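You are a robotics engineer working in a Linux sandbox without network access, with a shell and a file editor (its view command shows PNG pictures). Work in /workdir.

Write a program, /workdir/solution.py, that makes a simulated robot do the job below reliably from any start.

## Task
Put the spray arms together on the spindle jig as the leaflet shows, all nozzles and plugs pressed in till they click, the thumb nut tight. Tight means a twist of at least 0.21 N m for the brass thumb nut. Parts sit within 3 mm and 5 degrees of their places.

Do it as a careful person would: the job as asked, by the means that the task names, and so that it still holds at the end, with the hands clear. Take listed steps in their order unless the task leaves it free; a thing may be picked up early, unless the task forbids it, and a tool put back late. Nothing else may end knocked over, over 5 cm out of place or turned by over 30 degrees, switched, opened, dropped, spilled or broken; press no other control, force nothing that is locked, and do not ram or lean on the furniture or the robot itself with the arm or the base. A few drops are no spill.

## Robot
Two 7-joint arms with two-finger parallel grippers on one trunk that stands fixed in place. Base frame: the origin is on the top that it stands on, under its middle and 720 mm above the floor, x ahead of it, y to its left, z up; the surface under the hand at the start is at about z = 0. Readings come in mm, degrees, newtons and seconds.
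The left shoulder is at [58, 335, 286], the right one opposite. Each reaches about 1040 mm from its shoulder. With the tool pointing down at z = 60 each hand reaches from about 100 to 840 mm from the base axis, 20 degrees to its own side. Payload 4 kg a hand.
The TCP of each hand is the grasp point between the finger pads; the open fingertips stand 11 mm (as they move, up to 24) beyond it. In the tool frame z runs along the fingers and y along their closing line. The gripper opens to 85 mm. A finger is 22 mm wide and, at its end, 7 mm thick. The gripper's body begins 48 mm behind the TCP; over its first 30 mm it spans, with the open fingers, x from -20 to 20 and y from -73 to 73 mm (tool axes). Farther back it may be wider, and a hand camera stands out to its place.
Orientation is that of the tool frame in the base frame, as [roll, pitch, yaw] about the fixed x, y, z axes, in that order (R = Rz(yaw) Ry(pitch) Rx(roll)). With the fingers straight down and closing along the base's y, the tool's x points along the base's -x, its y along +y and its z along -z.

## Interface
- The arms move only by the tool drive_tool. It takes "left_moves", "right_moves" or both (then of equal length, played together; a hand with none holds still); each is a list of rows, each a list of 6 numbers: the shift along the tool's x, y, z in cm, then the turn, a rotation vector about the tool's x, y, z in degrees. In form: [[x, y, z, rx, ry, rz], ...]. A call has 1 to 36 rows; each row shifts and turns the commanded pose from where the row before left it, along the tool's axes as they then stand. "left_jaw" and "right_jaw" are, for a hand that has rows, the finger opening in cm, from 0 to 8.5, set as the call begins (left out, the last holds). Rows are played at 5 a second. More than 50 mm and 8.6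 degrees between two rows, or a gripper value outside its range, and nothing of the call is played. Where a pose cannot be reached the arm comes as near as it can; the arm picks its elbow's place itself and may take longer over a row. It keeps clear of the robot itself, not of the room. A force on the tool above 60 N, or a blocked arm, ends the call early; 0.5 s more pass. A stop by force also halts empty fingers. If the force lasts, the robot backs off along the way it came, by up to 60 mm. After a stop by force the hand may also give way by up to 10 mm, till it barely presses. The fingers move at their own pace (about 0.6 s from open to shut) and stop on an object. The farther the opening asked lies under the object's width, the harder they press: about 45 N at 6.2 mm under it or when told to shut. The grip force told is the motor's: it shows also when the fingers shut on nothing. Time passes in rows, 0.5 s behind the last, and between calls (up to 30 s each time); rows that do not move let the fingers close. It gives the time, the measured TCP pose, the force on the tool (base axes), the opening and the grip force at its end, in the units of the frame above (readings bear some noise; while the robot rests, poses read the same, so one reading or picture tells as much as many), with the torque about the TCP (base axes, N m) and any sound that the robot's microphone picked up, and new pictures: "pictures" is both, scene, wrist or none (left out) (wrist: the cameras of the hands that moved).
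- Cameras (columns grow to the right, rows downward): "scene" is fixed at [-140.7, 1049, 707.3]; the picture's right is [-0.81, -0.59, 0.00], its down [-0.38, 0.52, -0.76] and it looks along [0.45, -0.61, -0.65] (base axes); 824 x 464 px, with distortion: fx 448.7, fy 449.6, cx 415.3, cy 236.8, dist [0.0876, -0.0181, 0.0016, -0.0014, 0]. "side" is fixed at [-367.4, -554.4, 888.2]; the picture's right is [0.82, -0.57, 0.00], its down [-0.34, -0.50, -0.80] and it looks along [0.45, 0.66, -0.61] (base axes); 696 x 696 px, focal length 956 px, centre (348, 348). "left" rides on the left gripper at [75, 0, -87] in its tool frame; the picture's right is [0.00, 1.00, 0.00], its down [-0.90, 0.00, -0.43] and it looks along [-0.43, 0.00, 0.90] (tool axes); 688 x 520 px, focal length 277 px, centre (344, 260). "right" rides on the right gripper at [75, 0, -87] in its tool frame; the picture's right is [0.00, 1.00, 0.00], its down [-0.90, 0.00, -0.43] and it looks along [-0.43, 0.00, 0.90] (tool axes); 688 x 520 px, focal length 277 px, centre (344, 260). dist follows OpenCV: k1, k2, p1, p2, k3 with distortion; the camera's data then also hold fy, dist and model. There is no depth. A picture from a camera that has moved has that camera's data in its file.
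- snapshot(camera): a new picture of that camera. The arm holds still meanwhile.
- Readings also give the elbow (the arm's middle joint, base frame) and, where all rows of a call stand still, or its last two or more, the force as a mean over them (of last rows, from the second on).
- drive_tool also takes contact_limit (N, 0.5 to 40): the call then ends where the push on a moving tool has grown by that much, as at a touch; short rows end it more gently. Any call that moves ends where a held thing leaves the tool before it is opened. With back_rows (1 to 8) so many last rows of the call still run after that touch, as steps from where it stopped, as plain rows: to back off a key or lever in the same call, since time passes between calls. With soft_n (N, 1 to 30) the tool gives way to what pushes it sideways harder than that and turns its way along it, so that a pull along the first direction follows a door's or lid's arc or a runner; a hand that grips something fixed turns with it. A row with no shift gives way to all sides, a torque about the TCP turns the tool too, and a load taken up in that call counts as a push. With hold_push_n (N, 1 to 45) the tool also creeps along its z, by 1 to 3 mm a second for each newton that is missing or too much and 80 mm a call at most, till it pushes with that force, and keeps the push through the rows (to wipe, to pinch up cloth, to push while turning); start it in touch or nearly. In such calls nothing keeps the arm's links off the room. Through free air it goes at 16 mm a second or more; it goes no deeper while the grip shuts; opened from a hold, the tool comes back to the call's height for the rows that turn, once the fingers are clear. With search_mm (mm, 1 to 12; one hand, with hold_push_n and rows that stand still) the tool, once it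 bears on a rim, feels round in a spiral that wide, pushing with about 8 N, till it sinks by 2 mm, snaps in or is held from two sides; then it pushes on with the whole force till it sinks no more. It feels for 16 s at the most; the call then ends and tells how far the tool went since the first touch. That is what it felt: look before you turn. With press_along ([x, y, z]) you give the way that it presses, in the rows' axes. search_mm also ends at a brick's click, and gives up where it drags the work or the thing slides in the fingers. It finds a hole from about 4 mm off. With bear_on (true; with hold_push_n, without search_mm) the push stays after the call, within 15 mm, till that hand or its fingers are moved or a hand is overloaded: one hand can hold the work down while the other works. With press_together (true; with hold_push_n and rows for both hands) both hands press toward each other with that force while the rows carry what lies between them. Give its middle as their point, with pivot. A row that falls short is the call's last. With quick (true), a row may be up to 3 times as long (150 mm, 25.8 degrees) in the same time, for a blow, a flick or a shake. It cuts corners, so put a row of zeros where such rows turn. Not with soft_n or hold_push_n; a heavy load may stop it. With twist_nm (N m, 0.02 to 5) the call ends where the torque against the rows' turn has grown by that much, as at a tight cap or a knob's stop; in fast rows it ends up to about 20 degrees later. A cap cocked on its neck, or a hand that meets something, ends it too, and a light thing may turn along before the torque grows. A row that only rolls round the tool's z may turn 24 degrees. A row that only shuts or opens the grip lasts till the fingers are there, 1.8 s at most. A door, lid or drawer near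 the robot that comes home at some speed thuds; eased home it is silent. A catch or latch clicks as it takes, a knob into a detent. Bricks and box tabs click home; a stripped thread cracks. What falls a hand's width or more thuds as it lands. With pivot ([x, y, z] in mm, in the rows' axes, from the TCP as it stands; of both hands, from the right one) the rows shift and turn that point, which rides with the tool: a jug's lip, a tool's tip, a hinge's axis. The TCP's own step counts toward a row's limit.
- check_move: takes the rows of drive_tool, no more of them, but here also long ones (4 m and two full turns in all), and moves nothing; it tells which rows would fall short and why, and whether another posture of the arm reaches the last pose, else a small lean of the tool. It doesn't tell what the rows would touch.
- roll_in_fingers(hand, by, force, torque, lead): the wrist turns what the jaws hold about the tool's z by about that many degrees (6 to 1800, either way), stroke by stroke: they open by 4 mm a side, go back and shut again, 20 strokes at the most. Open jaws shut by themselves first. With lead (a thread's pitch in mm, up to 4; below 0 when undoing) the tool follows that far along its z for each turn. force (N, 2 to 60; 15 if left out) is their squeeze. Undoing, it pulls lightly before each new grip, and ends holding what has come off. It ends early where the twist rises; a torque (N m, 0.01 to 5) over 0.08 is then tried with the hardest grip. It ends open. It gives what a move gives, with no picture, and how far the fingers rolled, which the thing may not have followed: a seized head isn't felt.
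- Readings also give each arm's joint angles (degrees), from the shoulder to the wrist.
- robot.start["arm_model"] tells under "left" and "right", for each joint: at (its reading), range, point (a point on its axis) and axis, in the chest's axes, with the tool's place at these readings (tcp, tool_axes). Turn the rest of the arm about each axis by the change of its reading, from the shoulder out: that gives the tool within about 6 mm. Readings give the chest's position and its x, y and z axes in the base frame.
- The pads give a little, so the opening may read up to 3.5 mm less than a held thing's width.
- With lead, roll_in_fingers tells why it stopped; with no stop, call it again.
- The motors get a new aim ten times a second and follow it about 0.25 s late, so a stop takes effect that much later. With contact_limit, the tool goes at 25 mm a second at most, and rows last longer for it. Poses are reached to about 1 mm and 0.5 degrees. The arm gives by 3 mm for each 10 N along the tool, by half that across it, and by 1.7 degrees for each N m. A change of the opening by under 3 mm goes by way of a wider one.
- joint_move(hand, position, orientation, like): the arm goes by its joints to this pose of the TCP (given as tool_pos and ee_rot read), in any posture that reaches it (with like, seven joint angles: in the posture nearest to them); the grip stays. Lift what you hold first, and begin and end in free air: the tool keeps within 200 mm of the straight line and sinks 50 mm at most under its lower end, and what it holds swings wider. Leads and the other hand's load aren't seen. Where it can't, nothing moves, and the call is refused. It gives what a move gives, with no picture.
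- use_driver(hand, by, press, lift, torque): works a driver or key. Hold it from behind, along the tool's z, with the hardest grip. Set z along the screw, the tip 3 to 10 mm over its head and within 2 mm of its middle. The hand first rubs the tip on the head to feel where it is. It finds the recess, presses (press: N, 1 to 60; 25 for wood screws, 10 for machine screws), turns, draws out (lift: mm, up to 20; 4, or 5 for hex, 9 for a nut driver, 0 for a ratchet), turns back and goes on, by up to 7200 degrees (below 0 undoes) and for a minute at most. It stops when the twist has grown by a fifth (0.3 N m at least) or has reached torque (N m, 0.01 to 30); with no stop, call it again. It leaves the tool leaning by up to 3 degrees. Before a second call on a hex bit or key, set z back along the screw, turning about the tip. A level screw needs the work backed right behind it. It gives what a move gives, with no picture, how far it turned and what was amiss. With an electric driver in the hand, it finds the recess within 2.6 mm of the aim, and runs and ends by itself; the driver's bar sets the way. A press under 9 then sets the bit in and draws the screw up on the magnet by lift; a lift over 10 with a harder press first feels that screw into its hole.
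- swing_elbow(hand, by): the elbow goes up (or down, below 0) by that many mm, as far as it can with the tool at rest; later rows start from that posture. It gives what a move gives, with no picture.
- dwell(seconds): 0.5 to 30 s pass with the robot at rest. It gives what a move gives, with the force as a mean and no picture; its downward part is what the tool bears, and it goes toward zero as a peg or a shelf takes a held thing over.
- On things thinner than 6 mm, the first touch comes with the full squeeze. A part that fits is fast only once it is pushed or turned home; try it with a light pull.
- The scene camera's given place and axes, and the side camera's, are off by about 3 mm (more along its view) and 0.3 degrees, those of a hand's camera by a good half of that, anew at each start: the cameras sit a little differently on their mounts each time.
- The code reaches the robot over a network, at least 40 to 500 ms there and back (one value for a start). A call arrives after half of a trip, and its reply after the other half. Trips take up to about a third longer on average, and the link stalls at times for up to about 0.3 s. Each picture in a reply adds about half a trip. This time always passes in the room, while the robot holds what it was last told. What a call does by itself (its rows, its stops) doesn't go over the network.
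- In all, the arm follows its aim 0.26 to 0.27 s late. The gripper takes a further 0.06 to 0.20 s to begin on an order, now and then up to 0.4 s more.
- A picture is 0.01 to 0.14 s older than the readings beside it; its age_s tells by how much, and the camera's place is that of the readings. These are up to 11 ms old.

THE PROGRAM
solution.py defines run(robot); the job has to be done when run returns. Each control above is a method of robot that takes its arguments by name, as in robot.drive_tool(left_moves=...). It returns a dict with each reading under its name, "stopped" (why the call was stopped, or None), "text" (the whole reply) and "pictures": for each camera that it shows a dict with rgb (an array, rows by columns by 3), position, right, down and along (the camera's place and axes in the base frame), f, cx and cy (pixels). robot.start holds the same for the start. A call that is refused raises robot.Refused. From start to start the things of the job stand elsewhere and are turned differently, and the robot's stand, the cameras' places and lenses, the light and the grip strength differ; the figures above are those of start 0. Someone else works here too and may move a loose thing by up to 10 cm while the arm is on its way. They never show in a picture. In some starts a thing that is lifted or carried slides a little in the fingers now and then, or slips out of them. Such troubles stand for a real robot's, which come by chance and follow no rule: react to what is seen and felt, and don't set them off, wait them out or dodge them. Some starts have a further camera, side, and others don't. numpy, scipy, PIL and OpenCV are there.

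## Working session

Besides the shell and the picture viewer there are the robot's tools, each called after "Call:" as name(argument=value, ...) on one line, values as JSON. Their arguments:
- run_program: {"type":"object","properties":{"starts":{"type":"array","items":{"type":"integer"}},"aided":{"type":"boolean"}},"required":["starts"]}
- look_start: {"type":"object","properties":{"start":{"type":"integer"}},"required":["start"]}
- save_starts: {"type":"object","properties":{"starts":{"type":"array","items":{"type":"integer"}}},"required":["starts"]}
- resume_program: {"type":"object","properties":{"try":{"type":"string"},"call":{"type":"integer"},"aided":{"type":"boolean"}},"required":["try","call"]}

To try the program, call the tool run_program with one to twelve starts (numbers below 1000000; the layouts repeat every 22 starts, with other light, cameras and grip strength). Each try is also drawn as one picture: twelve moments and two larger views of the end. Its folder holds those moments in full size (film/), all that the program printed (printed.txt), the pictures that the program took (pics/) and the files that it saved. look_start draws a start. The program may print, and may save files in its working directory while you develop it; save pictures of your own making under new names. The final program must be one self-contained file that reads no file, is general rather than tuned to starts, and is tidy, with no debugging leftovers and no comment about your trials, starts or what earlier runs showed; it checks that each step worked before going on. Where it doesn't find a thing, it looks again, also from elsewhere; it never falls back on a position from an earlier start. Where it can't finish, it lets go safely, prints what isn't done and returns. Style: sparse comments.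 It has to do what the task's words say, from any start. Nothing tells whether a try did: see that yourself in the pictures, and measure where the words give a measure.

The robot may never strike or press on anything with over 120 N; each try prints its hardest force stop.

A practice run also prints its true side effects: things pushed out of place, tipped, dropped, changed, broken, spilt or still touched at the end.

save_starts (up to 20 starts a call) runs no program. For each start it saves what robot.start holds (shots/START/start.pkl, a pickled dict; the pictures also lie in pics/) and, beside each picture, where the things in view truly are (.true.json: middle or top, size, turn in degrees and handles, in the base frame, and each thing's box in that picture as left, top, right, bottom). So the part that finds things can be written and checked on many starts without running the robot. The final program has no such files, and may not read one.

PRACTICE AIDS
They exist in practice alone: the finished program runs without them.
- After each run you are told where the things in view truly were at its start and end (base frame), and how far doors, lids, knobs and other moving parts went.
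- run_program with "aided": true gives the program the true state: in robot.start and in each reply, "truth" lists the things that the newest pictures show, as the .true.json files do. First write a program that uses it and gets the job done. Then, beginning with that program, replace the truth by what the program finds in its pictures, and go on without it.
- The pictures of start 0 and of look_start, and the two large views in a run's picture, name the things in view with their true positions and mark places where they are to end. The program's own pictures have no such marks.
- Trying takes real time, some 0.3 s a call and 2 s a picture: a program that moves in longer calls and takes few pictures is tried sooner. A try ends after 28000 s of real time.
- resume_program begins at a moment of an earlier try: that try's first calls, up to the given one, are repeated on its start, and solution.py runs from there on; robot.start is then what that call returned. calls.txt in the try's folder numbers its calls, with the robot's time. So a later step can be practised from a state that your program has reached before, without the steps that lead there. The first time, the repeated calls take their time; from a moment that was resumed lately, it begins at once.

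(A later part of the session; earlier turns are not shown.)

```bash
cd /workdir; cat src/e_hand.py src/f_bench.py
```

```text
# ---------------------------------------------------------------- moving a hand

STILL = [0.0] * 6


class Trouble(Exception):
    """A step did not work out."""


class Dropped(Trouble):
    """The part has left the fingers."""


class Hand:
    def __init__(self, robot, side):
        self.robot, self.side = robot, side
        self.mount, self.sounds, self.load = np.zeros(6), "", None
        self.read(robot.start)

    def read(self, reply):
        self.point = np.array(reply[f"{self.side}_tool_pos"], float)
        self.axes = Rotation.from_euler("xyz", reply[f"{self.side}_ee_rot"], degrees=True).as_matrix()
        self.force = np.array(reply[f"{self.side}_ft_force"], float)
        self.elbow = np.array(reply[f"{self.side}_elbow"], float)
        self.gap, self.stopped = reply[f"{self.side}_finger_gap"], reply.get("stopped")
        self.sounds += str(reply.get("heard", ""))
        yaw = heading(self.axes[:, 1]) - 90
        fingers = about_z(-yaw) @ self.axes[:, 2]
        self.pose = np.r_[self.point, yaw, np.degrees(np.arctan2(fingers[0], -fingers[2]))]

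    @property
    def where(self):
        return frame(self.point, self.axes)

    def call(self, control, **options):
        reply = getattr(self.robot, control)(**options)
        self.read(reply)
        log_reply(self, control, options, reply)  #DBG
        if self.load and self.gap < self.load.width - 4:
            raise Dropped(f"the {self.load.kind.name} slipped out of the fingers")
        return reply

    def drive(self, rows, gap=None, **options):
        if gap is not None:
            options[f"{self.side}_jaw"] = float(gap) / 10
        return self.call("drive_tool", **{f"{self.side}_moves": rows}, **options)

    def follow(self, poses, **options):
        points, axes = np.r_[[self.point], poses[:, :3]], np.r_[[self.axes], all_tool_axes(poses)]
        rows = [np.r_[axes[k].T @ (points[k + 1] - points[k]) / 10, turn_of(axes[k].T @ axes[k + 1])].tolist()
                for k in range(len(poses))]
        for start in range(0, len(rows), 36):
            self.drive(rows[start:start + 36], **options)
            if self.stopped:
                break

    def move(self, pose, step=25, **options):
        """Straight to the pose, in rows of step mm."""
        change = pose - self.pose
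        change[3] = wrap(change[3])
        count = int(max(norm(change[:3]) / step, norm(change[3:]) / 7)) + 1
        self.follow(self.pose + np.outer(np.arange(1, count + 1) / count, change), **options)

    def close_in(self, pose, tolerance=1.0, **options):
        for _ in range(3):
            self.move(pose, **options)
            if self.stopped or np.abs(pose[:3] - self.point).max() < tolerance:
                break

    def set_gap(self, gap):
        self.drive([STILL] * 2, gap)

    def balls(self, gap=None):
        """The hand and what it holds."""
        balls = hand_balls(max(self.gap, gap or 0))
        return np.r_[balls, thing_balls(self.load)] if self.load else balls

    def blocks(self):
        wrist = self.point - HAND_LENGTH * self.axes[:, 2]
        return [rod(SHOULDER[self.side], self.elbow, 55), rod(self.elbow, wrist, 55),
                rod(wrist, self.point - 40 * self.axes[:, 2], 95)]

    def travel(self, goal, blocks, gap=None):
        for _ in range(4):
            path = find_path(self.side, self.pose, goal, self.balls(gap), blocks)
            if path is None:
                raise Trouble("there is no clear way for the hand")
            self.follow(path[1:], gap=gap)
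            if self.stopped:
                raise Trouble("the hand met something on its way")
            there = norm(goal[:3] - self.point) < 10 and norm(turn_of(tool_axes(*goal[3:]).T @ self.axes)) < 3
            upright = postures(self.side, self.pose[None])[1][0]
            if norm(upright - self.elbow) > (90 if there else 30):
                self.call("swing_elbow", hand=self.side, by=float(max(upright[2] - self.elbow[2], 0) + 20))
                log('   elbow off', (self.elbow - upright).round())  #DBG
            if there:
                return
        raise Trouble("the hand does not get to its place")

    def look(self):
        log('  look')  #DBG
        reply = self.robot.snapshot(camera=self.side)
        self.truth = reply.get('truth')  #DBG
        return View(reply["pictures"][self.side], self.gap, self.mount)


# ---------------------------------------------------------------- keeping track of the table

CAMERA = np.array([75.0, 0, -87])
TABLE_CORNERS = np.array([(-410, -520, 0), (355, 495, 0)], float)
SURVEY_SPOTS = [(250, 330), (110, 400), (-90, 390), (-270, 360), (-260, 150), (-250, -140), (-190, -340), (40, -320),
                (230, -320)]


class Bench:
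    """What is known of the table, and the looking that keeps it so."""

    def __init__(self, hand):
        self.hand, self.jig = hand, None
        self.loose, self.mounted, self.parked = [], [], []
        self.chance = np.random.default_rng(0)

    def blocks(self, without=None):
        if self.jig is None:
            fixed = [block((0, 0, 0), (2000, 2000, 200)), block((1100, 0, 0), (500, 2000, 2000)),
                     block((0, 1320, 0), (2000, 500, 2000))]
        else:
            fixed = bench_blocks(self.jig)
        things = [b for thing in self.loose + self.mounted if thing is not without for b in thing_blocks(thing)]
        return ROBOT_FIXTURES + self.parked + fixed + things

    def look(self):
        view = self.hand.look()
        arms = [placed(arm.where, box((x - 20, x + 20), (-arm.kind.width / 2, arm.kind.width / 2), (0, arm.kind.height)))
                for arm in self.mounted if arm.kind.length for x in np.linspace(-1, 1, 8) * (arm.kind.length / 2 - 20)]
        view.hide(screens(self.jig) + arms)
        return view

    def look_at(self, spot, distance, radius=130, unlike=()):
        """A picture of the spot's surroundings, from the side where least is in the way."""
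        hand, blocks = self.hand, self.blocks()
        poses = box((0,), np.arange(-180, 180, 15), (-25, -12, 0, 12, 25, 37))[:, [0, 0, 0, 1, 2]]
        axes = all_tool_axes(poses)
        cameras = spot - distance * axes @ [-0.1, 0, 1]
        poses[:, :3] = cameras - axes @ CAMERA
        area = np.r_[[spot], circle(radius / 2, 0, spot, 6), circle(radius, 0, spot, 10)] + 15 * UP
        sights = area[:, None] + np.linspace(0.03, 0.8, 12)[:, None] * (cameras[:, None, None] - area[:, None])
        seen = (distances(sights, blocks).min(2) > 0).mean(1)
        joints = postures(hand.side, poses)[0]
        room = np.minimum(joint_room(joints), clearance(hand.side, poses, hand.balls(), blocks) - 20)
        effort = np.abs(joints - postures(hand.side, hand.pose[None])[0]).max(1)
        rating = 100 * seen + np.minimum(room, 8) - 0.1 * effort - 0.2 * np.abs(poses[:, 4] + 5)
        rating += self.chance.uniform(0, 4, len(poses))
        for view in unlike:
            rating += 0.15 * np.minimum(norm((cameras - view.camera[:3, 3])[:, :2]), 150)
        if room.max() < 0:
            raise Trouble("the hand cannot look there")
        hand.travel(poses[np.where(room < 0, -np.inf, rating).argmax()], blocks, gap=None if hand.load else 85)
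        return self.look()

    def find_jig(self):
        """Find the jig, then measure it and the camera's mount from several sides."""
        views = []
        for x, y in ((420, 290), (420, 480), (420, 100), (250, 650)):
            self.hand.travel(np.array([x, y, 300, -90, -10.0]), self.blocks(), gap=85)
            views.append(self.hand.look())
            found = proposals(views, JIG, (100, -100), (550, 700), 1, range(-90, 90, 6), least=0.42)
            if found:
                break
        else:
            raise Trouble("the jig was not found")
        self.jig = fit(views, JIG, found[0], reaches=(6, 4, 3, 2))
        bearing = heading(self.jig[:3, 3] - SHOULDER["left"])
        for twist, tilt in ((-95, 0), (180, 25), (95, 0)):
            above = self.jig[:3, 3] + about_z(bearing) @ [20, 0, 175]
            self.hand.travel(np.r_[above, bearing + twist, tilt], self.blocks())
            views.append(self.hand.look())
        self.jig = fit(views, JIG, self.jig, reaches=(4, 3, 2, 2, 1.5, 1.5), calibrate=True)
        log('jig', self.jig[:2, 3], heading(self.jig[:, 0]), self.hand.mount, np.array([agreement(v, JIG, self.jig) for v in views]))  #DBG
        if np.mean([agreement(view, JIG, self.jig) for view in views]) < 0.5:
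            raise Trouble("the jig could not be measured")
        for view in views:
            view.hide(screens(self.jig))
        return views[-3:]

    def missing(self):
        known = [thing.kind for thing in self.loose + self.mounted + [self.hand.load] if thing]
        return [kind for kind, count in SET.items() if known.count(kind) < count]

    def is_free(self, thing):
        return distances(thing_balls(thing)[:, :3], self.blocks()).min() > 2

    def floor(self, point):
        trays = [b for tray in self.loose if tray.kind in TRAYS for b in thing_blocks(tray)]
        if distances(at_height(point, 6), trays) < 0:
            return TRAY_TOP
        return PLATE_TOP * (norm(placed(np.linalg.inv(self.jig), point)[:2] / PLATE) < 1)

    def stances(self, view, kind, where):
        """The ways in which a small part could stand or lie on the same line of sight; upright comes first."""
        head = UP * (kind.stem + kind.height) / 2
        eye, spot = view.camera[:3, 3], placed(where, head)
        ways = [(np.eye(3), head[2])] + [(about_y(180), kind.height - head[2])] * bool(kind.stem)
        ways += [(about_z(yaw) @ about_y(90), kind.width / 2) for yaw in range(0, 360, 30)]
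        for axes, height in ways:
            yield frame(spot + (eye - spot) * (self.floor(spot) + height - spot[2]) / (eye - spot)[2] - axes @ head, axes)

    def measure(self, views, kind, where, reach=3):
        near = showing(views, kind, where)
        where = fit(near, kind, where, reaches=(reach, 3, 2, 1.5))
        return likeness(near, kind, where), Thing(kind, where)

    def reconsider(self, views, score, thing):
        """Try the other stances on a part that does not match well as it is."""
        near, options = showing(views, thing.kind, thing.where), [(score, thing)]
        if near and score < 0.75 and not thing.kind.length:
            others = [self.measure(near, thing.kind, where, 4) for where in self.stances(near[0], thing.kind, thing.where)]
            options += [(value - 0.04 * (other.stance < 1), other) for value, other in others]
        return max(options, key=first)

    def candidates(self, views, kind, low, high):
        if kind.length:
            return proposals(views, kind, low, high, 4, range(0, 180, 3))
        places = [next(self.stances(near[0], kind, where)) for where in proposals(views, kind, low, high, 80)
                  if (near := showing(views, kind, where))]
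        holes = [placed(tray.where, line.mean(0)) for tray in self.loose if tray.kind in TRAYS for line in tray.kind.lines[1:]]
        return places + [frame(hole - kind.stem * UP) for hole in holes if kind in HOLES]

    def recognise(self, views, low, high):
        """Add the missing things that the views show between these corners, the long ones first."""
        for long in (True, False):
            found = []
            for kind in [kind for kind in self.missing() if bool(kind.length) == long]:
                options = [self.measure(views, kind, where) for where in self.candidates(views, kind, low, high)
                           if self.is_free(Thing(kind, where)) and has_colour(showing(views, kind, where), kind, where)]
                options = sorted(options, key=first, reverse=True)[:SET[kind] + 4]
                found += [self.reconsider(views, *option) for option in options if option[0] > 0.2]
            for score, thing in sorted(found, key=first, reverse=True):
                if score > (0.3 if long else 0.45) and thing.kind in self.missing() and self.is_free(thing):
                    self.loose.append(thing)
                    log('found', thing.kind.name, thing.where[:3, 3].round(1), round(score, 2), thing.stance)  #DBG
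                elif score > 0.28 and self.is_free(thing): log('   spare', thing.kind.name, thing.where[:3, 3].round(1), round(score, 2), thing.stance)  #DBG

    def survey(self, views=()):
        views = list(views) + [self.look_at(placed(self.jig, np.array([x, y, 0.0])), 370) for x, y in SURVEY_SPOTS]
        self.loose = []
        self.recognise(views, *placed(self.jig, TABLE_CORNERS)[:, :2])

    def search_near(self, spot, views=()):
        spot = at_height(spot, 0)
        views = list(views) + [self.look_at(spot, 320)]
        for distance in (280, 340):
            views.append(self.look_at(spot, distance, unlike=views))
            self.recognise(views, spot[:2] - 170, spot[:2] + 170)
            if set(self.missing()) <= set(TRAYS):
                break

    def confirm(self, target):
        """Measure a part from close by, and see that it and its neighbours are where they were."""
        views, gone = [self.look()], []
        for thing in self.loose:
            near = norm(thing.middle - target.middle) < 90 and showing(views, thing.kind, thing.where)
            if thing is target if thing.kind.length else near:
                where = fit(views, thing.kind, thing.where, reaches=(5, 3, 2, 1.5))
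                score = likeness(views, thing.kind, where)
                rivals = [self.reconsider(views, score, Thing(thing.kind, where))]
                rivals += [self.measure(views, kind, where) for kind in (SLEEVE, LARGE_PLUG) if thing.kind.colour == "black"]
                log('   confirm' if thing is target else '   beside', thing.kind.name, (where - thing.where)[:2, 3], np.array([score] + [r[0] for r in rivals]))  #DBG
                if score < max(0.3, max(map(first, rivals)) - 0.1):
                    gone.append(thing)
                elif thing is target:
                    thing.where = where
        self.loose = [thing for thing in self.loose if thing not in gone]
        if gone:
            self.search_near(gone[0].middle, views)
            raise Trouble(f"the {gone[0].kind.name} was not where it had been seen")

    def is_seated(self, views, thing):
        where = fit(views, thing.kind, thing.where, [0.5, 0.5, 5, 1e-3, 1e-3, 1], reaches=(5, 3, 2, 1.5))
        log('   inspect', thing.kind.name, (where - thing.where)[:3, 3], round(likeness(views, thing.kind, where), 2))  #DBG
        return likeness(views, thing.kind, where) > 0.35 and -5 < (where - thing.where)[2, 3] < 2.5

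    def realign(self, views, arm):
        """Measure how an arm lies within the play of its cradles."""
        square = self.jig @ frame(UP * arm.where[2, 3], about_z(90 * (arm.kind is WASH_ARM)))
        arm.where = fit(views, arm.kind, square, [0.1, 0.1, 1e-3, 1e-3, 1e-3, 0.4], reaches=(3, 2, 1.5))

    def free_spots(self, near):
        """Open places on the table, well apart and the best first."""
        spots = placed(self.jig, box(np.arange(-300, 280, 20), np.arange(-360, 420, 20), (12,)))
        room = distances(spots, [b for b in self.blocks() if block_top(b) > 1])
        rating = np.minimum(room, 55) + 0.4 * np.minimum(norm((spots - SHOULDER["left"])[:, :2]), 330) - 0.05 * norm(spots - near)
        chosen = []
        for k in np.argsort(-rating):
            if room[k] > 25 and all(norm(spots[k] - spot) > 70 for spot in chosen):
                chosen.append(spots[k])
        return [at_height(spot, 0) for spot in chosen[:6]]
```

```bash
cd /workdir; cat src/g_job.py src/z_debug.py
```

```text
# ---------------------------------------------------------------- choosing a grip

HOVER, OPENING, AT_EASE, PAD = 45, 11, 7, 11
FINGERTIPS = {BUSH: 1.5, WASH_ARM: 3, SLEEVE: 13, RINSE_ARM: 3, THRUST_RING: 1.5, NUT: 4.5}
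TILTS = (0, 10, -10, 20, -20, 30, -30, 40, -40, 46, -50, -60)


def hold(kind, tilt=0, offset=0, along=0):
    """An upright part between the pads: offset toward their lower corner, and an arm shifted along itself."""
    axes = tool_axes(0, tilt).T
    up = axes[:, 2]
    width = 2 * np.interp(abs(along) - PAD, *np.transpose(kind.edge[::-1])) if kind.length else kind.width
    height = FINGERTIPS.get(kind, kind.stem + 2) + (PAD - offset) * abs(up[0]) - 5 * up[2]
    return Load(kind, frame([offset * np.sign(tilt), 0, finger_reach(width) - 5] - axes @ [along, 0, height], axes), width)


def upright_holds(kind):
    """The ways to hold a standing part, each with its handicap."""
    for along in (0, 46, -46, 68, -68) if kind.length else (0,):
        for tilt in TILTS:
            offset = min(6, 0.24 * abs(tilt))
            handicap = 0.04 * abs(tilt) + abs(along) * (0.1 if kind is WASH_ARM else 0.02)
            yield handicap, hold(kind, tilt, offset, along)
            if abs(tilt) > 25:
                yield handicap + 1, hold(kind, tilt, offset / 3, along)


def lying_hold(kind, tilt, ahead, corner):
    """A lying part, its top pointing ahead (1) or back (-1), with the pads' lower corner that far from its foot."""
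    axes, part = tool_axes(0, tilt).T, about_y(90 * ahead)
    tip = [PAD * np.sign(tilt), 0, finger_reach(kind.width)]
    return Load(kind, frame(tip + axes @ (min(kind.width / 2 - 1.4, 8) * UP - corner * part[:, 2]), axes @ part), kind.width)


def turning_holds(thing):
    """The ways to hold a fallen part, each with its handicap and whether it can then be set down upright."""
    kind = thing.kind
    for handicap, tilt in ((0, -50), (0.3, 40), (0.6, 32), (0.6, -60), (1, -45)):
        lean, span = np.sign(tilt), 2 * PAD * np.cos(np.radians(tilt))
        if thing.stance == 0:
            yield handicap, lying_hold(kind, tilt, -lean, span + 2), True
        else:
            yield span / 10, lying_hold(kind, tilt, lean, kind.height - 2 - span), False
    for tilt, ahead in itertools.product((0, 15, -15, 30, -30, 44, -45), (1, -1)) if thing.stance == 0 else ():
        shift = np.sign(tilt) * ahead * (45 - abs(tilt)) / 5
        yield 4.5 + 0.01 * abs(tilt), lying_hold(kind, tilt, ahead, (kind.stem + kind.height) / 2 - shift), False


def poses_for(load, where):
    """Poses that have the load at that place."""
    axis, held = where[:3, 2], load.where[:3, 2]
    if abs(axis[2]) < 0.5:
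        yaws, leans = heading(axis) + np.array([0, 180]), np.array([90, -90])
    else:
        yaws, leans = heading(where[:, 0]) + np.arange(0, 360, 180 if load.kind.length else 10), 90 - 90 * np.sign(axis[2])
    poses = np.zeros((len(yaws), 5))
    poses[:, 3], poses[:, 4] = yaws, wrap(heading((-held[2], -held[0])) - leans)
    poses[:, :3] = where[:3, 3] - all_tool_axes(poses) @ load.where[:3, 3]
    return poses


def nearest_pose(load, where, like):
    poses = poses_for(load, where)
    return poses[norm(wrap(poses - like)[:, 3:]).argmin()]


def ease(poses, load, lift, blocks):
    """The room that the hand has on its way down to each pose; the fingertips may come close to what is below them."""
    balls = np.r_[hand_balls(load.width + OPENING), [ball for ball in hand_balls(load.width) if not ball[3]]]
    level = (poses[:, 2:3] + all_tool_axes(poses)[:, 2] @ balls[:, :3].T).min(1).max()
    tall = [b for b in blocks if block_top(b) > level - 1]
    room = np.minimum(AT_EASE, clearance("left", poses, balls[balls[:, 3] > 0], blocks))
    for height in np.linspace(0, lift, 4):
        room = np.minimum(room, joint_room(postures("left", raised(poses, height))[0]) * 2 + 3)
        hopeful = room > -3
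        if hopeful.any():
            room[hopeful] = np.minimum(room[hopeful], clearance("left", raised(poses[hopeful], height), balls, tall))
    return room


def in_sight(poses, point, blocks):
    cameras = poses[:, :3] + all_tool_axes(poses) @ CAMERA
    sights = point + np.linspace(0.15, 0.9, 16)[:, None] * (cameras[:, None] - point)
    return distances(sights, [b for b in blocks if block_top(b) > 35]).min(1) > 6


def lift_over(kind, place):
    """How far above its place a part is clear of the spindle, the hole or the table."""
    if place[2, 3] < COLLAR_TOP - 1 + 8 * (place[2, 2] < 0.5):
        return HOVER
    return 24 if kind in HOLES else SPINDLE_TOP + 14 - place[2, 3]


# ---------------------------------------------------------------- the job

STEPS = [BUSH, WASH_ARM, WASH_NOZZLE, LARGE_PLUG, SLEEVE, RINSE_ARM, RINSE_NOZZLE, SMALL_PLUG, THRUST_RING, NUT]
PARKED = np.array([390, -520, 330, -150, 0.0])
NUT_START, NUT_SEAT = 110.7, 102
NUT_TRAVEL = 360 * (NUT_START - NUT_SEAT) / THREAD_PITCH


def from_column(point):
    return norm((point - SHOULDER["left"])[:2])


class Job:
    def __init__(self, robot):
        self.hand, self.other = Hand(robot, "left"), Hand(robot, "right")
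        self.bench = Bench(self.hand)
        self.tried, self.tight = [], False

    def mounted(self, kind):
        return [thing for thing in self.bench.mounted if thing.kind is kind]

    def seats(self, kind):
        """The free places for a part of this kind."""
        if kind in HOLES:
            arm, spans = self.mounted(HOLES[kind][0])[0], HOLES[kind][1]
            seats = [arm.where @ frame((x, 0, arm.kind.height - kind.stem)) for x in spans]
            seats = [seat for seat in seats if all(norm((seat - peg.where)[:2, 3]) > 10 for peg in self.mounted(kind))]
            return sorted(seats, key=lambda seat: from_column(seat[:3, 3]))
        height = COLLAR_TOP + sum(thing.kind.height for thing in self.bench.mounted if thing.kind not in HOLES)
        return [self.bench.jig @ frame(UP * (NUT_START if kind is NUT else height), about_z(90 * (kind is WASH_ARM)))]

    def table_places(self, kind, near, upright):
        spots = self.bench.free_spots(near)
        if upright:
            return [frame(spot, about_z(yaw)) for spot in spots for yaw in range(0, 180, 30 if kind.length else 180)]
        return [frame(spot + UP * kind.width / 2, about_z(heading(spot - SHOULDER["left"]) + side) @ about_y(90))
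                for spot in spots for side in (120, -120, 90, -90, 60, -60, 160, -160)]

    def easiest(self, load, places, without=None):
        """The room, the pose and the place where the load is best taken or set. Blind or tried poses count for less."""
        best, blocks = (-np.inf, None, None), self.bench.blocks(without)
        for place in places:
            poses = poses_for(load, place)
            poses = poses[np.abs(poses[:, 4]) < 70]
            if len(poses) and best[0] < AT_EASE:
                room = ease(poses, load, lift_over(load.kind, place), blocks)
                doubts = sum(norm(wrap(poses - pose)) < 25 for pose in self.tried)
                if without and place is without.where:
                    doubts += ~in_sight(raised(poses, HOVER), without.middle, blocks)
                room = np.where(room > 1, 1 + (room - 1) * 0.2 ** doubts, room)
                joints = postures("left", np.r_[[self.hand.pose], poses])[0]
                effort = np.abs(joints[1:] - joints[0]).max(1) - 3 * np.minimum(joint_room(joints[1:]), 25)
                k = (room - 0.002 * effort).argmax()
                best = max(best, (room[k], poses[k], place), key=first)
        return best

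    def ways(self, thing):
        """Holds for a part, with their handicaps and the places on the table to take it to first, if any."""
        places = [self.table_places(thing.kind, thing.middle, upright) for upright in (False, True)]
        if thing.stance < 1:
            return [(handicap, load, places[upright]) for handicap, load, upright in turning_holds(thing)]
        return [(handicap + detour, load, stops) for detour, stops in ((0, None), (5, places[True]))
                for handicap, load in upright_holds(thing.kind)]

    def plan(self, things):
        """The part to take next, the way to hold it, the pose for that and where it goes."""
        best, seats = (-np.inf, -np.inf), self.seats(things[0].kind)
        for thing in sorted(things, key=lambda thing: (thing.stance == 1, from_column(thing.middle))):
            for handicap, load, places in self.ways(thing):
                if best[0] < AT_EASE - handicap:
                    room, pose, _ = self.easiest(load, [thing.where], thing)
                    if room > 0.5 and room - handicap > best[0]:
                        room = min(room, self.easiest(load, places or seats, thing)[0])
                        if room > 0.5:
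                            best = max(best, (room - handicap, room, thing, load, pose, places), key=first)
            if best[1] > 3:
                break
        if best[1] < 0:
            raise Trouble(f"there is no room to handle the {things[0].kind.name}")
        log('plan', best[2].kind.name, best[2].where[:3, 3], 'room', round(best[1], 1), best[4], 'stance', best[2].stance, 'relay' * bool(best[5]))  #DBG
        return best[2:]

    def pick(self, thing, load, pose):
        hand, bench = self.hand, self.bench
        self.tried.append(pose)
        hand.travel(raised(pose, HOVER), bench.blocks(), gap=load.width + OPENING)
        bench.confirm(thing)
        hand.move(raised(nearest_pose(load, thing.where, pose), max(thing.kind.height, 20) + 2), step=10)
        bench.confirm(thing)
        pose = nearest_pose(load, thing.where, pose)
        hand.move(raised(pose, 5), step=5, contact_limit=4)
        if not hand.stopped:
            hand.move(pose, step=3, contact_limit=4)
        if hand.point[2] < pose[2] + 2:
            hand.set_gap(load.width - 12)
        bench.loose.remove(thing)
        if not -4 < hand.gap - load.width < 2:
            hand.set_gap(load.width + OPENING)
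            hand.move(raised(pose, HOVER))
            bench.search_near(thing.middle, [bench.look()])
            raise Trouble(f"the {thing.kind.name} could not be gripped")
        foot = placed(np.linalg.inv(hand.where), thing.where[:3, 3])
        log('   held', foot - load.where[:3, 3])  #DBG
        hand.load = Load(thing.kind, frame(foot * [1, 0, 1], load.where[:3, :3]), load.width)
        self.tried.pop()
        hand.move(raised(pose, HOVER), step=12)

    def carry(self, places):
        """Bring the load over the best of the places."""
        hand = self.hand
        room, pose, place = self.easiest(hand.load, places)
        if room < 0:
            raise Trouble(f"there is no room to set the {hand.load.kind.name}")
        log('put', hand.load.kind.name, place[:3, 3], 'room', round(room, 1), pose)  #DBG
        self.tried.append(pose)
        hand.travel(raised(pose, lift_over(hand.load.kind, place)), self.bench.blocks())
        measure_load(hand)  #DBG
        return pose, place

    def release(self, lift):
        hand = self.hand
        width, hand.load = hand.load.width, None
        hand.set_gap(width + OPENING - 2)
        hand.move(raised(hand.pose, max(lift, 35)), step=12)

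    def set_down(self, places):
        hand, kind = self.hand, self.hand.load.kind
        pose, place = self.carry(places)
        hand.move(raised(pose, 6), step=5, contact_limit=3)
        if not hand.stopped:
            hand.move(raised(pose, -6), step=1, contact_limit=2)
        self.release(HOVER)
        self.tried.pop()
        self.bench.loose.append(Thing(kind, place))

    def press(self, force, search):
        down = self.hand.axes.T @ -UP
        self.hand.drive([STILL] * 4, hold_push_n=force, search_mm=search, press_along=down.tolist())

    def slide_on(self, pose, lift):
        """Lower the load along the spindle; tells whether it was felt to go all the way."""
        hand, before = self.hand, np.inf
        hand.move(raised(pose, lift - 8), step=5)
        for _ in range(5):
            hand.move(raised(pose, min(5, hand.point[2] - pose[2] - 1)), step=4, contact_limit=5)
            if not hand.stopped:
                hand.move(raised(pose, -5), step=1.5, contact_limit=4)
            short = hand.point[2] - pose[2]
            if short < 1.5 or before - 1 < short < 6:
                return short < 1.5
            self.press(9, 4 if short < before - 1 else 7)
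            pose, before = np.r_[hand.point[:2], pose[2:]], short
        hand.move(raised(pose, lift), step=5)
        raise Trouble(f"the {hand.load.kind.name} does not go down the spindle")

    def click_in(self, pose):
        """Feel for the hole and press; tells whether the peg clicked or only went in."""
        hand, stem = self.hand, self.hand.load.kind.stem
        hand.sounds = ""
        for search in (5, 8):
            hand.move(raised(pose, stem + 6), step=5)
            hand.move(raised(pose, -2), step=1.5, contact_limit=3)
            self.press(30, search)
            if "snap" in hand.sounds or hand.point[2] < pose[2] + stem - 4:
                return "snap" in hand.sounds
            hand.move(raised(hand.pose, 8), step=4)
        hand.move(raised(pose, 24))
        raise Trouble(f"the {hand.load.kind.name} did not go into its hole")

    def push_home(self, peg):
        """Press on a peg's head with the shut fingers; tells whether it clicked."""
        hand = self.hand
        tip = [np.clip(hand.pose[4] * 1.5, 1 - PAD, PAD - 1), 0, finger_reach(0)]
        pose = np.r_[placed(peg.where, UP * peg.kind.height) - hand.axes @ tip, hand.pose[3:]]
        hand.set_gap(0)
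        hand.move(raised(pose, peg.kind.stem + 4), step=5)
        hand.move(raised(pose, -2), step=1.5, contact_limit=3)
        if hand.stopped:
            self.press(40, 1)
        hand.move(raised(pose, 25), step=8, gap=peg.kind.width + OPENING)
        return "snap" in hand.sounds

    def mount(self):
        hand, bench, kind = self.hand, self.bench, self.hand.load.kind
        pose, seat = self.carry(self.seats(kind))
        lift, part = lift_over(kind, seat), Thing(kind, seat)
        felt = self.click_in(pose) if kind in HOLES else self.slide_on(pose, lift)
        log('   seated', (hand.where @ hand.load.where)[:3, 3] - seat[:3, 3], felt)  #DBG
        self.release(lift)
        if kind in HOLES and not felt:
            felt = self.push_home(part)
        views = [hand.look()]
        if not (bench.is_seated(views, part) or felt):
            bench.search_near(part.middle)
            raise Trouble(f"the {kind.name} does not sit in its place")
        bench.mounted.append(part)
        if kind.length or kind in HOLES:
            bench.realign(views, self.mounted(HOLES[kind][0])[0] if kind in HOLES else part)

    def next_move(self, kind):
        """Mount one part of this kind, or bring it nearer to that."""
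        bench = self.bench
        if not any(thing.kind is kind for thing in bench.loose):
            bench.survey()
        things = [thing for thing in bench.loose if thing.kind is kind]
        if things:
            thing, load, pose, places = self.plan(things)
            self.pick(thing, load, pose)
            return self.set_down(places) if places else self.mount()
        if kind not in HOLES:
            part = Thing(kind, self.seats(kind)[0])
            bench.look_at(part.middle, 220, radius=40)
            if bench.is_seated([self.hand.look()], part):
                return bench.mounted.append(part)
        raise Trouble(f"the {kind.name} was not found")

    def free_hand(self):
        """Set down what the hand still holds, or look for what it has lost."""
        hand, load = self.hand, self.hand.load
        if load and hand.gap < load.width - 4:
            hand.load = None
            hand.look()  #DBG
            self.bench.search_near(hand.point)
        elif load:
            self.set_down(self.table_places(load.kind, hand.point, hand.axes[2] @ load.where[:3, 2] > 0.7))

    def fit_part(self, kind):
        count, last, self.tried = len(self.mounted(kind)), None, []
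        for _ in range(10):
            try:
                self.free_hand()
                self.next_move(kind)
            except Trouble as trouble:
                last = trouble
                log('TROUBLE', trouble); print(trouble)  #DBG
            if len(self.mounted(kind)) > count:
                return
        raise last or Trouble(f"the {kind.name} could not be stood up")

    def roll(self, by, torque):
        reply = self.hand.call("roll_in_fingers", hand="left", by=float(by), force=20, torque=torque,
                               lead=float(np.sign(by)) * THREAD_PITCH)
        return abs(reply["fingers rolled"]), "torque" in (self.hand.stopped or "")

    def screw_down(self, nut, torque):
        """Grip the nut and run it down; tells whether it came to a stop at that torque, after its whole travel."""
        hand, rolled = self.hand, 0
        grip = nearest_pose(hold(NUT), nut.where, np.r_[nut.middle, heading(nut.middle - SHOULDER["left"]) - 100, 0])
        hand.travel(raised(grip, 30), self.bench.blocks(), gap=NUT.width + 12)
        hand.move(raised(grip, 12), step=6)
        hand.close_in(grip, step=4, contact_limit=5)
        travel, stopped = 360 * (nut.where[2, 3] - NUT_SEAT) / THREAD_PITCH, False
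        while rolled < travel + 400 and not stopped:
            angle, stopped = self.roll(min(1200, travel + 450 - rolled), torque)
            rolled += max(angle, 30)
        if stopped and rolled < travel - 500:
            self.roll(-rolled, torque)
            hand.set_gap(NUT.width + 12)
            stopped = False
        hand.move(raised(hand.pose, 40))
        return stopped

    def tighten(self):
        hand, nut = self.hand, self.mounted(NUT)[0]
        for torque in (0.3, 0.3, 0.27, 0.24):
            self.tight = self.screw_down(nut, torque)
            views, seated = [hand.look()], Thing(NUT, frame(at_height(nut.middle, NUT_SEAT)))
            if self.bench.is_seated(views, seated):
                nut.where = seated.where
            if self.tight:
                return
        raise Trouble("the thumb nut does not come tight")

    def assemble(self):
        bench = self.bench
        self.other.travel(PARKED, bench.blocks() + self.hand.blocks())
        bench.parked = self.other.blocks()
        bench.survey(bench.find_jig())
        for kind in STEPS:
            for _ in range(SET[kind]):
                self.fit_part(kind)
        self.tighten()

    def withdraw(self):
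        if self.hand.load:
            self.free_hand()
        self.hand.travel(raised(self.hand.pose, max(230 - self.hand.point[2], 0)), self.bench.blocks())

    def left_to_do(self):
        steps = [f"fit {count} x {kind.name}" for kind in STEPS if (count := SET[kind] - len(self.mounted(kind)))]
        return steps + ["tighten the thumb nut"] * (not self.tight)


def run(robot):
    job = Job(robot)
    for stage in (job.assemble, job.withdraw):
        try:
            stage()
        except (Trouble, robot.Refused) as trouble:
            print(f"Stopped: {trouble}.")
    steps = job.left_to_do()
    print(f"Not done: {', '.join(steps)}." if steps else "The spray arms are assembled and the thumb nut is tight.")


import os, pickle, time
np.set_printoptions(precision=2, suppress=True, linewidth=250)
LOGF = open('log.txt', 'w') if __name__ != 'offline' else None
def log(*a):
    print(*a, file=LOGF, flush=True)
def log_reply(hand, name, options, reply):
    extra = {k: v for k, v in reply.items() if not k.startswith(('left', 'right', 'chest')) and k not in ('t', 'text', 'stopped', 'pictures', 'truth', 'stops so far', 'arm_model') and not k.startswith('stopped in')}
    opts = {k: (len(v) if k.endswith('moves') else v) for k, v in options.items() if k not in ('hand', 'press_along')}
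    hand.count = getattr(hand, 'count', 0) + 1
    log(f"  {reply['t']:.1f} {name[:5]}", ' '.join(f'{k[-5:]}={v}' for k, v in opts.items()), '->', hand.pose.round(1), 'F', hand.force, 'gap', hand.gap, 'J3', round(reply[hand.side + '_joint angles'][2]), (reply['stopped'] or '').replace('the force on the tool changed by as much as was asked', 'touch').split('; the commanded')[0], extra or '')

def measure_load(hand):
    views, kind, where = [hand.look()], hand.load.kind, hand.where @ hand.load.where
    found = fit(views, kind, where, [2, 1, 2, 1e-3, 10, 1e-3], hand.axes, (6, 4, 3, 2, 1.5))
    change = np.linalg.inv(hand.where) @ found
    shift = Thing(kind, change).middle - hand.load.middle
    true = sorted([(norm(np.array(t['centre']) - Thing(kind, where).middle), hand.axes.T @ (np.array(t['centre']) - Thing(kind, where).middle), t['tilt']) for t in (hand.truth or []) if t['name'] == kind.name], key=first)[:1]
    log('   load', kind.name, shift, 'perp', round(shift @ [0.81, 0, 0.58], 1), turn_of(change[:3, :3] @ hand.load.where[:3, :3].T)[1].round(1), np.array([agreement(views[0], kind, w) for w in (where, found)]), *[('TRUE', t[1].round(1).tolist(), t[2]) for t in true if t[0] < 25])
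```

```bash
cd /workdir; cat src/c_vision.py; cat exp6.py | head -60; cat tmp/p1.py; cat tmp/vt.py
```

```text
# ---------------------------------------------------------------- seeing

ON_TABLE = np.array([6, 6, 1e-3, 1e-3, 1e-3, 15])
MOUNT_PLAY = np.array([2, 2, 2, 0.3, 0.3, 0.3])
GRID = 1.5
HUES = {"red": (0, 11), "orange": (21, 9), "brass": (47, 16), "yellow": (48, 15), "green": (140, 30), "blue": (223, 25)}


def sample(image, uv, method=cv2.INTER_LINEAR):
    uv = uv.astype(np.float32)
    return cv2.remap(image, uv[..., 0], uv[..., 1], method, borderMode=cv2.BORDER_REPLICATE)


class View:
    """A picture of the hand's camera; mount is the shared correction of that camera's place."""

    def __init__(self, picture, gap, mount):
        self.image = cv2.GaussianBlur(np.sqrt(255 * np.float32(picture["rgb"])), (0, 0), 0.6)
        sparse = self.image[::8, ::8].reshape(-1, 3) + 1
        self.image /= np.median(sparse / sparse.mean(1, keepdims=True), 0)
        axes = Rotation.from_matrix(np.array([picture[key] for key in ("right", "down", "along")]).T).as_matrix()
        self.given, self.mount = frame(picture["position"], axes), mount
        self.focal, self.centre = picture["f"], np.array([picture["cx"], picture["cy"]]) - 0.5
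        rows, columns = np.indices(self.image.shape[:2])
        aside, tips = np.abs(columns - self.centre[0]), 279 + 15 * (gap / 85) ** 3
        free = (rows < tips + np.maximum(aside - 2.3 * gap / 2 - 70, 0) * 0.25) | ((aside < 2.2 * gap / 2) & (rows < 428))
        self.sight = np.pad(np.float32(3000 * free[3:, 3:-3]), ((3, 0), (3, 3)))

    @property
    def camera(self):
        return self.given @ frame(self.mount[:3], turn(self.mount[3:]))

    def local(self, points):
        camera = self.camera
        return (points - camera[:3, 3]) @ camera[:3, :3]

    def pixels(self, points):
        local = self.local(points)
        return local[..., :2] / np.maximum(local[..., 2:], 1) * self.focal + self.centre

    def shows(self, points):
        depth = self.local(points)[..., 2]
        whole = np.clip(np.rint(self.pixels(points)), 0, np.array(self.sight.shape[::-1]) - 1).astype(int)
        return (depth > 20) & (depth < self.sight[whole[..., 1], whole[..., 0]])

    def hide(self, bodies):
        """Leave out what lies behind these convex bodies, each given by its corners."""
        drawn = np.full_like(self.sight, 3000)
        for points in sorted(bodies, key=lambda points: -self.local(points.mean(0))[2]):
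            ahead = points[self.local(points)[:, 2] > 15]
            if len(ahead) > 2:
                cv2.fillConvexPoly(drawn, cv2.convexHull(np.int32(self.pixels(ahead))), self.local(ahead.mean(0))[2])
        self.sight = np.minimum(self.sight, drawn)


def contours(view, kind, where, spacing=2.5):
    """Visible points of the kind's edges, with their normals in the picture."""
    points, normals = np.zeros((0, 3)), np.zeros((0, 2))
    eye = placed(np.linalg.inv(where), view.camera[:3, 3])[2]
    lines = kind.lines if eye > kind.height else list(kind.underside) if eye < 0 else []
    for number, corners in enumerate(kind.solids[::1 if eye > kind.stem else -1] + lines):
        corners = placed(where, corners)
        uv = view.pixels(corners)
        solid = number < len(kind.solids)
        if solid:
            order = cv2.convexHull(np.float32(uv), returnPoints=False).ravel()
            corners, uv = corners[order], uv[order]
        sides = np.roll(uv, -1, 0) - uv
        lengths = np.maximum(norm(sides), 1e-6)
        outward = sides[:, ::-1] * [1, -1] / lengths[:, None]
        if solid:
            seen = ((view.pixels(points)[:, None] - uv) * outward).sum(2).max(1) > 0.7
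            points, normals = points[seen], normals[seen]
        ends = np.cumsum(lengths)
        count = int(np.clip(ends[-1] / spacing, 8, 250))
        marks = (np.arange(count) + 0.5) * ends[-1] / count
        k = np.searchsorted(ends, marks)
        share = (1 - (ends[k] - marks) / lengths[k])[:, None]
        points = np.r_[points, corners[k] * (1 - share) + np.roll(corners, -1, 0)[k] * share]
        normals = np.r_[normals, outward[k]]
    seen = view.shows(points)
    return points[seen], normals[seen]


def nearest_edges(view, points, normals, reach):
    """Offset (pixels, along the normal) of the picture's sharp edge near each point, and its weight."""
    steps = np.arange(-reach - 3, reach + 3.01, 0.25)
    profile = sample(view.image, view.pixels(points)[:, None] + steps[:, None] * normals[:, None], cv2.INTER_CUBIC)
    slope = norm(profile[:, 4:] - profile[:, :-4]) / 1.73
    slope, steps = (slope - ndimage.grey_opening(slope, (1, 19)))[:, 8:-8], steps[10:-10]
    peak = (slope[:, 1:-1] >= slope[:, 2:]) & (slope[:, 1:-1] > slope[:, :-2])
    rating = peak * np.sqrt(slope[:, 1:-1]) * np.exp(-0.5 * (steps[1:-1] / reach) ** 2)
    rows, k = np.arange(len(points)), rating.argmax(1) + 1
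    before, top, after = slope[rows, k - 1], slope[rows, k], slope[rows, k + 1]
    offset = steps[k] + 0.125 * np.clip((before - after) / np.minimum(before - 2 * top + after, -1e-3), -1, 1)
    return offset, np.clip(top / 4 - 0.4, 0, 1) * peak[rows, k - 1]


def fit(views, kind, where, play=ON_TABLE, axes=np.eye(3), reaches=(4, 3, 2, 1.5), calibrate=False):
    """Lay the kind's edges on those of the pictures. It may shift and turn by about play, in these axes."""
    prior = 1 / np.r_[play, MOUNT_PLAY if calibrate else np.full(6, 1e-4)] ** 2
    total = np.zeros(12)
    for reach in reaches:
        middle = placed(where, UP * kind.height / 2)
        slopes, offsets, weights = [np.zeros((0, 12))], [[]], [[]]
        for view in views:
            points, normals = contours(view, kind, where)
            if len(points):
                offset, weight = nearest_edges(view, points, normals, reach)
                local = view.local(points)
                pull = np.c_[normals, -(normals * local[:, :2]).sum(1) / local[:, 2]] * view.focal / local[:, 2:]
                world = pull @ view.camera[:3, :3].T
                slopes.append(np.c_[world @ axes, np.radians(np.cross(points - middle, world)) @ axes,
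                                    -pull, -np.radians(np.cross(local, pull))])
                offsets.append(offset)
                weights.append(weight)
        slopes, offsets, weights = (np.concatenate(column) for column in (slopes, offsets, weights))
        step = np.zeros(12)
        for scale in reach * np.array([1, 0.6, 0.4, 0.3, 0.25]):
            weighted = slopes.T * weights / (1 + ((offsets - slopes @ step) / scale) ** 2)
            step = np.linalg.solve(weighted @ slopes + np.diag(prior), weighted @ offsets - prior * total)
        total += step
        where = frame(middle + axes @ step[:3], turn(axes @ step[3:6])) @ frame(-middle) @ where
        if calibrate:
            views[0].mount += step[6:]
    return where


def agreement(view, kind, where):
    """The share of the kind's edges that the picture bears out."""
    points, normals = contours(view, kind, where)
    if not len(points):
        return 0
    offset, weight = nearest_edges(view, points, normals, 1.5)
    bloom = np.clip(np.median(offset), -0.5, 0.2)
    return np.mean(weight * np.exp(-0.5 * ((offset - bloom) / 0.7) ** 2))


def outline(kind, where):
    return placed(where, kind.solids[-1] if kind.solids else kind.lines[0])


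def showing(views, kind, where):
    """The nearest views that show the thing."""
    views = [view for view in views if view.shows(outline(kind, where)).mean() > 0.65]
    return sorted(views, key=lambda view: norm(view.camera[:3, 3] - where[:3, 3]))[:4]


def colour_fits(view, kind, where):
    uv = view.pixels(outline(kind, where))
    rings = (np.concatenate([uv.mean(0) + share * (uv - uv.mean(0)) for share in shares])
             for shares in ((0.55, 0.7, 0.85), (1.3, 1.5)))
    on, beside = (np.median(sample(view.image, spots[None])[0], 0) ** 2 / 255 + 1 for spots in rings)
    saturation = np.ptp(on) / on.max()
    if kind.colour in HUES:
        hue, spread = HUES[kind.colour]
        glare = kind is NUT and on.min() > 200 and on.mean() > 1.1 * beside.mean()
        return glare or saturation > 0.25 and abs(wrap(heading((2 * on[0] - on[1] - on[2], 1.73 * (on[1] - on[2]))) - hue)) < spread
    dark = on.mean() < max(0.68 * beside.mean(), 40)
    return kind.colour == "any" or saturation < 0.25 and dark == (kind.colour == "black")


def has_colour(views, kind, where):
    return bool(views) and np.mean([colour_fits(view, kind, where) for view in views]) >= 0.5


def likeness(views, kind, where):
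    if not has_colour(views, kind, where):
        return 0
    return np.mean([agreement(view, kind, where) for view in views])


def edge_field(views, z, xs, ys):
    """Seen from above at height z: the edges' directions (doubled, as a complex number), averaged over the views."""
    points = np.stack(np.meshgrid(xs, ys, [z], indexing="ij"), -1)[:, :, 0]
    field, weights = 0j, 1e-9
    for view in views:
        flat = sample(view.image, view.pixels(points))
        slope = (cv2.Sobel(flat, cv2.CV_32F, 0, 1) + 1j * cv2.Sobel(flat, cv2.CV_32F, 1, 0)) / 8
        weight = view.shows(points) * (300 / norm(points - view.camera[:3, 3])) ** 3
        field = field + weight * (slope ** 2).sum(2) / ((np.abs(slope) ** 2).sum(2) + 3 * 3 ** 2)
        weights = weights + weight
    return field / (weights + 0.05)


def top_lines(kind):
    if kind.length:
        return kind.lines or kind.solids[:1]
    head = kind.solids[-1]
    rim = circle(kind.width / 2, head[norm(head[:, :2]) > kind.width / 2 - 1.5, 2].max())
    return [rim] + ([] if kind in HOLES else kind.lines)


def proposals(views, kind, low, high, count, yaws=(0,), least=0.15):
    """The places between the corners low and high where the kind's top face shows best."""
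    lines = top_lines(kind)
    radius = int(norm(lines[0][:, :2]).max() / GRID) + 2
    xs, ys = (np.arange(a - radius * GRID, b + radius * GRID, GRID) for a, b in zip(low, high))
    field = edge_field(views, lines[0][0, 2], xs, ys)
    field = np.float32(np.dstack([field.real, field.imag]))
    points, sides = [], []
    for line in lines:
        for a, b in zip(line, np.roll(line, -1, 0)):
            pieces = int(norm(b - a) / GRID) + 1
            points += list(a + (np.arange(pieces)[:, None] + 0.5) / pieces * (b - a))
            sides += [(b - a) / pieces] * pieces
    scores = []
    for yaw in yaws:
        along = (np.array(sides) @ about_z(yaw).T) @ [1, 1j, 0]
        cells = np.rint(np.array(points) @ about_z(yaw).T / GRID)[:, :2].astype(int) + radius
        stamp = np.zeros((2 * radius + 1,) * 2, complex)
        np.add.at(stamp, tuple(cells.T), -along ** 2 / np.abs(along) / np.abs(along).sum())
        scores.append(cv2.matchTemplate(field, np.float32(np.dstack([stamp.real, stamp.imag])), cv2.TM_CCORR))
    best, which = np.max(scores, 0), np.argmax(scores, 0)
    peaks = np.argwhere((best == ndimage.maximum_filter(best, 9)) & (best > least))
    peaks = peaks[np.argsort(-best[tuple(peaks.T)])[:count]]
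    return [frame((xs[i + radius], ys[j + radius], 0), about_z(yaws[which[i, j]])) for i, j in peaks]
def run(robot):
    L, R = Hand(robot, 'left'), Hand(robot, 'right')
    J = np.array([345, 270, 0.]); room = room_blocks(J)
    R.travel((380, -420, 300, -120, 0), room + L.blocks())
    room += R.blocks()
    b = 49
    def pose(r, yaw, tilt, z=0): return up(grip_pose(SHOULDER['left'][:2] + r * about_z(b)[:2, 0], 10.5, b + yaw, tilt, 16, -7), z)
    L.travel(pose(170, 200, 40, 70), room, jaw=26, gap=26, pictures='wrist')
    def check(g):
        rv = turn_of(L.R.T @ tool_axes(*g[3:]))
        o = robot.check_move(left_moves=[np.r_[L.R.T @ (g[:3] - L.p) / 10, rv].tolist()])
        return o['text']
    for yaw, tilt in ((200, 40), (200, 50), (160, 40), (230, 40), (230, 50), (200, 30)):
        for r in (110, 100, 90, 80, 75, 70, 65, 60):
            g = pose(r, yaw, tilt)
            log(yaw, tilt, r, clearance('left', g[None], hand_balls(26), ROBOT_FIXTURES).round(1), postures('left', g[None])[0][0].round(), check(g)[:230])
from vt import *
L=pickle.load(open('/workdir/tmp/layouts22.pkl','rb'))
K={(k.name,k.length):k for k in SET}
def job(jig,things):
    j=Job.__new__(Job);j.tried=[];j.hand=NoHand();j.hand.pose=np.array([400,50,270,-210,-12.]);b=j.bench=Bench(j.hand);b.jig=jig;b.loose=things
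    return j,b
def dry(jig,things,paths=True):
    j,b=job(jig,things)
    out=[]
    for kind in STEPS:
        for _ in range(SET[kind]):
          for rep in range(3):
            ts=[t for t in b.loose if t.kind is kind]
            if not ts:
                b.mounted.append(Thing(kind,j.seats(kind)[0]));break
            LOG.clear()
            try: thing,load,pose,places=j.plan(ts)
            except Trouble as e:
                out.append(f'!!{kind.name} {ts[0].middle.round()}');b.loose.remove(ts[0]);b.mounted.append(Thing(kind,j.seats(kind)[0]));break
            room=LOG[-1][4];note=' RELAY'*bool(places)
            if paths and find_path('left',j.hand.pose,raised(pose,HOVER),hand_balls(load.width+OPENING),b.blocks()) is None: note+=' NOPATH1'
            j.hand.pose=raised(pose,HOVER);b.loose.remove(thing)
            r2,p2,seat=j.easiest(load,places or j.seats(kind));lift=lift_over(kind,seat)
            if paths and find_path('left',j.hand.pose,raised(p2,lift),np.r_[hand_balls(load.width),thing_balls(load)],b.blocks()) is None: note+=' NOPATH2'
            j.hand.pose=raised(p2,max(lift,35))
            if room<5 or note: out.append(f'{kind.name.replace(" ","")[:7]}{thing.middle[:2].round()} t{pose[4]:.0f} r{room:.1f}{note}')
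            if places: b.loose.append(Thing(kind,seat))
            else: b.mounted.append(Thing(kind,seat));break
    return out
if __name__=='__main__':
  for s in sorted(L)[int(sys.argv[1])::2]:
    jig,ts=L[s]
    t0=time.time();o=dry(jig,[Thing(K[n,l],w) for n,l,w in ts]);print(s,round(time.time()-t0),'; '.join(o),flush=True)
import sys,glob,json,time,pickle
exec(''.join(open(f'/workdir/src/{n}.py').read() for n in ('a_base','b_parts','c_vision','d_plan','e_hand','f_bench','g_job')))
LOG=[]
def log(*a): LOG.append(a)
class NoHand: load=None; side='left'
from u import loadpic,grid,save,zoom
np.set_printoptions(precision=2,suppress=True,linewidth=200)
def truth(s):
    T={}
    for f in glob.glob(f'/workdir/shots/{s%22}/pics/*.true.json'):
        for t in json.load(open(f))['things']: T[(t['name'],)+tuple(t['centre'])]=t
    return list(T.values())
def draw(view,items,S=1):
    im=np.ascontiguousarray(cv2.resize(np.uint8(np.clip(view.image,0,255)),None,fx=S,fy=S,interpolation=cv2.INTER_CUBIC))
    for kind,where in items:
        p,_=contours(view,kind,where)
        for x,y in (view.pixels(p)+.5)*S-.5: cv2.circle(im,(int(x*16),int(y*16)),8,(255,0,255),-1,cv2.LINE_AA,4)
    return im
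def survey(s,run='017'):
    jig,mount=pickle.load(open(f'/workdir/runs/{run}_start{s}/jig.pkl','rb'))
    vs=[]
    for f in sorted(glob.glob(f'/workdir/runs/{run}_start{s}/pics/*_left.png'))[-12:]:
        v=View(loadpic(f),85,mount)
        v.hide(screens(jig))
        vs.append(v)
    return jig,vs
STARTS=(30,32,34,35,36,37,38,39,40,41,42,43)
```

```bash
cd /workdir; ls runs | tail -20; ls runs/022_start4; cut -c1-200 runs/022_start4/log.txt | tail -60
```

```text
020_start3
020_start34
020_start4
020_start5
020_start6
020_start7
020_start9
021_start4
022_start0
022_start10
022_start14
022_start15
022_start16
022_start17
022_start18
022_start19
022_start2
022_start20
022_start4
022_start7
calls.txt
film
film.png
log.txt
pics
printed.txt
solution.py
  4.9 drive moves=20 -> [ 389.9 -520.4  330.5 -149.9    0. ] F [-0.5 -0.3  1. ] gap 85.4 J3 43  
  8.0 drive moves=12 t_jaw=8.5 -> [418.8 289.7 300.1 -90.2 -10. ] F [-0.1 -0.7  0.7] gap 85.4 J3 17  
  look
  10.8 drive moves=4 -> [ 368.1  263.9  174.3 -106.8   -0.2] F [ 0.7 -0.2 -1.1] gap 85.4 J3 14  
  look
  14.2 drive moves=12 -> [ 367.4  264.4  175.  -192.5   25. ] F [ 0.  -0.1 -0.2] gap 85.4 J3 -3  
  look
  17.7 drive moves=12 -> [366.  263.6 175.2  82.8  -0. ] F [-0.8  0.  -0.1] gap 85.4 J3 -21  
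  look
jig [345.11 269.95] -0.05716899158966266 [ 0.32 -0.35 -3.56  0.05 -0.26  0.08] [0.77 0.74 0.66 0.78]
  24.4 drive moves=26 t_jaw=8.5 -> [588.5 622.3 283.8 -74.8  12.3] F [ 0.2  0.1 -0.7] gap 85.4 J3 24  
  look
  26.3 drive moves=3 t_jaw=8.5 -> [474.1 637.8 284.1 -59.9   0.1] F [ 0.2 -0.1 -0.1] gap 85.4 J3 35  
  look
  28.6 drive moves=5 t_jaw=8.5 -> [287.9 640.5 282.5 -29.9   0.1] F [ 0.3 -0.2  0.5] gap 85.4 J3 46  
  look
  30.2 drive moves=3 t_jaw=8.5 -> [168.6 605.9 266.5 -15.1 -11.9] F [-0.1  0.1  0.9] gap 85.4 J3 52  
  look
  33.6 drive moves=11 t_jaw=8.5 -> [ 85.1 506.5 274.9 -90.2  24.7] F [0.  0.2 0.4] gap 85.4 J3 98  
  look
  36.8 drive moves=10 t_jaw=8.5 -> [ 215.6  199.5  249.6 -150.1   36.9] F [-0.7  0.  -0.7] gap 85.4 J3 100  
  39.1 swing by=60.41913174965259 -> [ 215.9  200.   249.6 -150.    36.9] F [0.3 0.  0.4] gap 85.4 J3 140  
   elbow off [ 4. 42. -4.]
  look
  41.9 drive moves=7 t_jaw=8.5 -> [ 223.7   25.2  272.5 -178.6   21. ] F [ 0.8 -0.4  0.3] gap 85.4 J3 91  
  43.0 swing by=114.04386034649883 -> [ 223.7   25.2  272.5 -178.6   21. ] F [-0.1 -0.1 -0.6] gap 85.4 J3 94  
   elbow off [190.  97. -79.]
  43.9 drive moves=3 t_jaw=8.5 -> [ 223.6   25.2  272.5 -178.6   21. ] F [-1.  -0.4 -0.3] gap 85.4 J3 94  
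  44.9 swing by=99.46166621536588 -> [ 223.6   25.2  272.5 -178.6   21. ] F [ 0.5 -0.4  0.1] gap 85.4 J3 94  
   elbow off [190.  97. -79.]
  45.9 drive moves=3 t_jaw=8.5 -> [ 223.6   25.2  272.5 -178.6   21. ] F [ 0.  -0.3  0.2] gap 85.4 J3 94  
  46.9 swing by=99.46166621536588 -> [ 223.6   25.2  272.5 -178.6   21. ] F [-1.3 -0.4  0.7] gap 85.4 J3 94  
   elbow off [190.  97. -79.]
  47.8 drive moves=3 t_jaw=8.5 -> [ 223.6   25.2  272.5 -178.6   21. ] F [-0.1 -0.1 -1. ] gap 85.4 J3 94  
  48.8 swing by=99.46166621536588 -> [ 223.6   25.2  272.5 -178.6   21. ] F [-0.2 -1.1  0.2] gap 85.4 J3 94  
   elbow off [190.  97. -79.]
  50.5 drive moves=1 -> [ 224.    24.9  272.1 -178.6   21. ] F [-0.1  0.7  0.5] gap 85.4 J3 94  
  51.5 swing by=99.27033748849828 -> [ 224.3   24.9  272.2 -178.6   21. ] F [ 0.5 -0.4  0. ] gap 85.4 J3 94  
   elbow off [189.  98. -79.]
```

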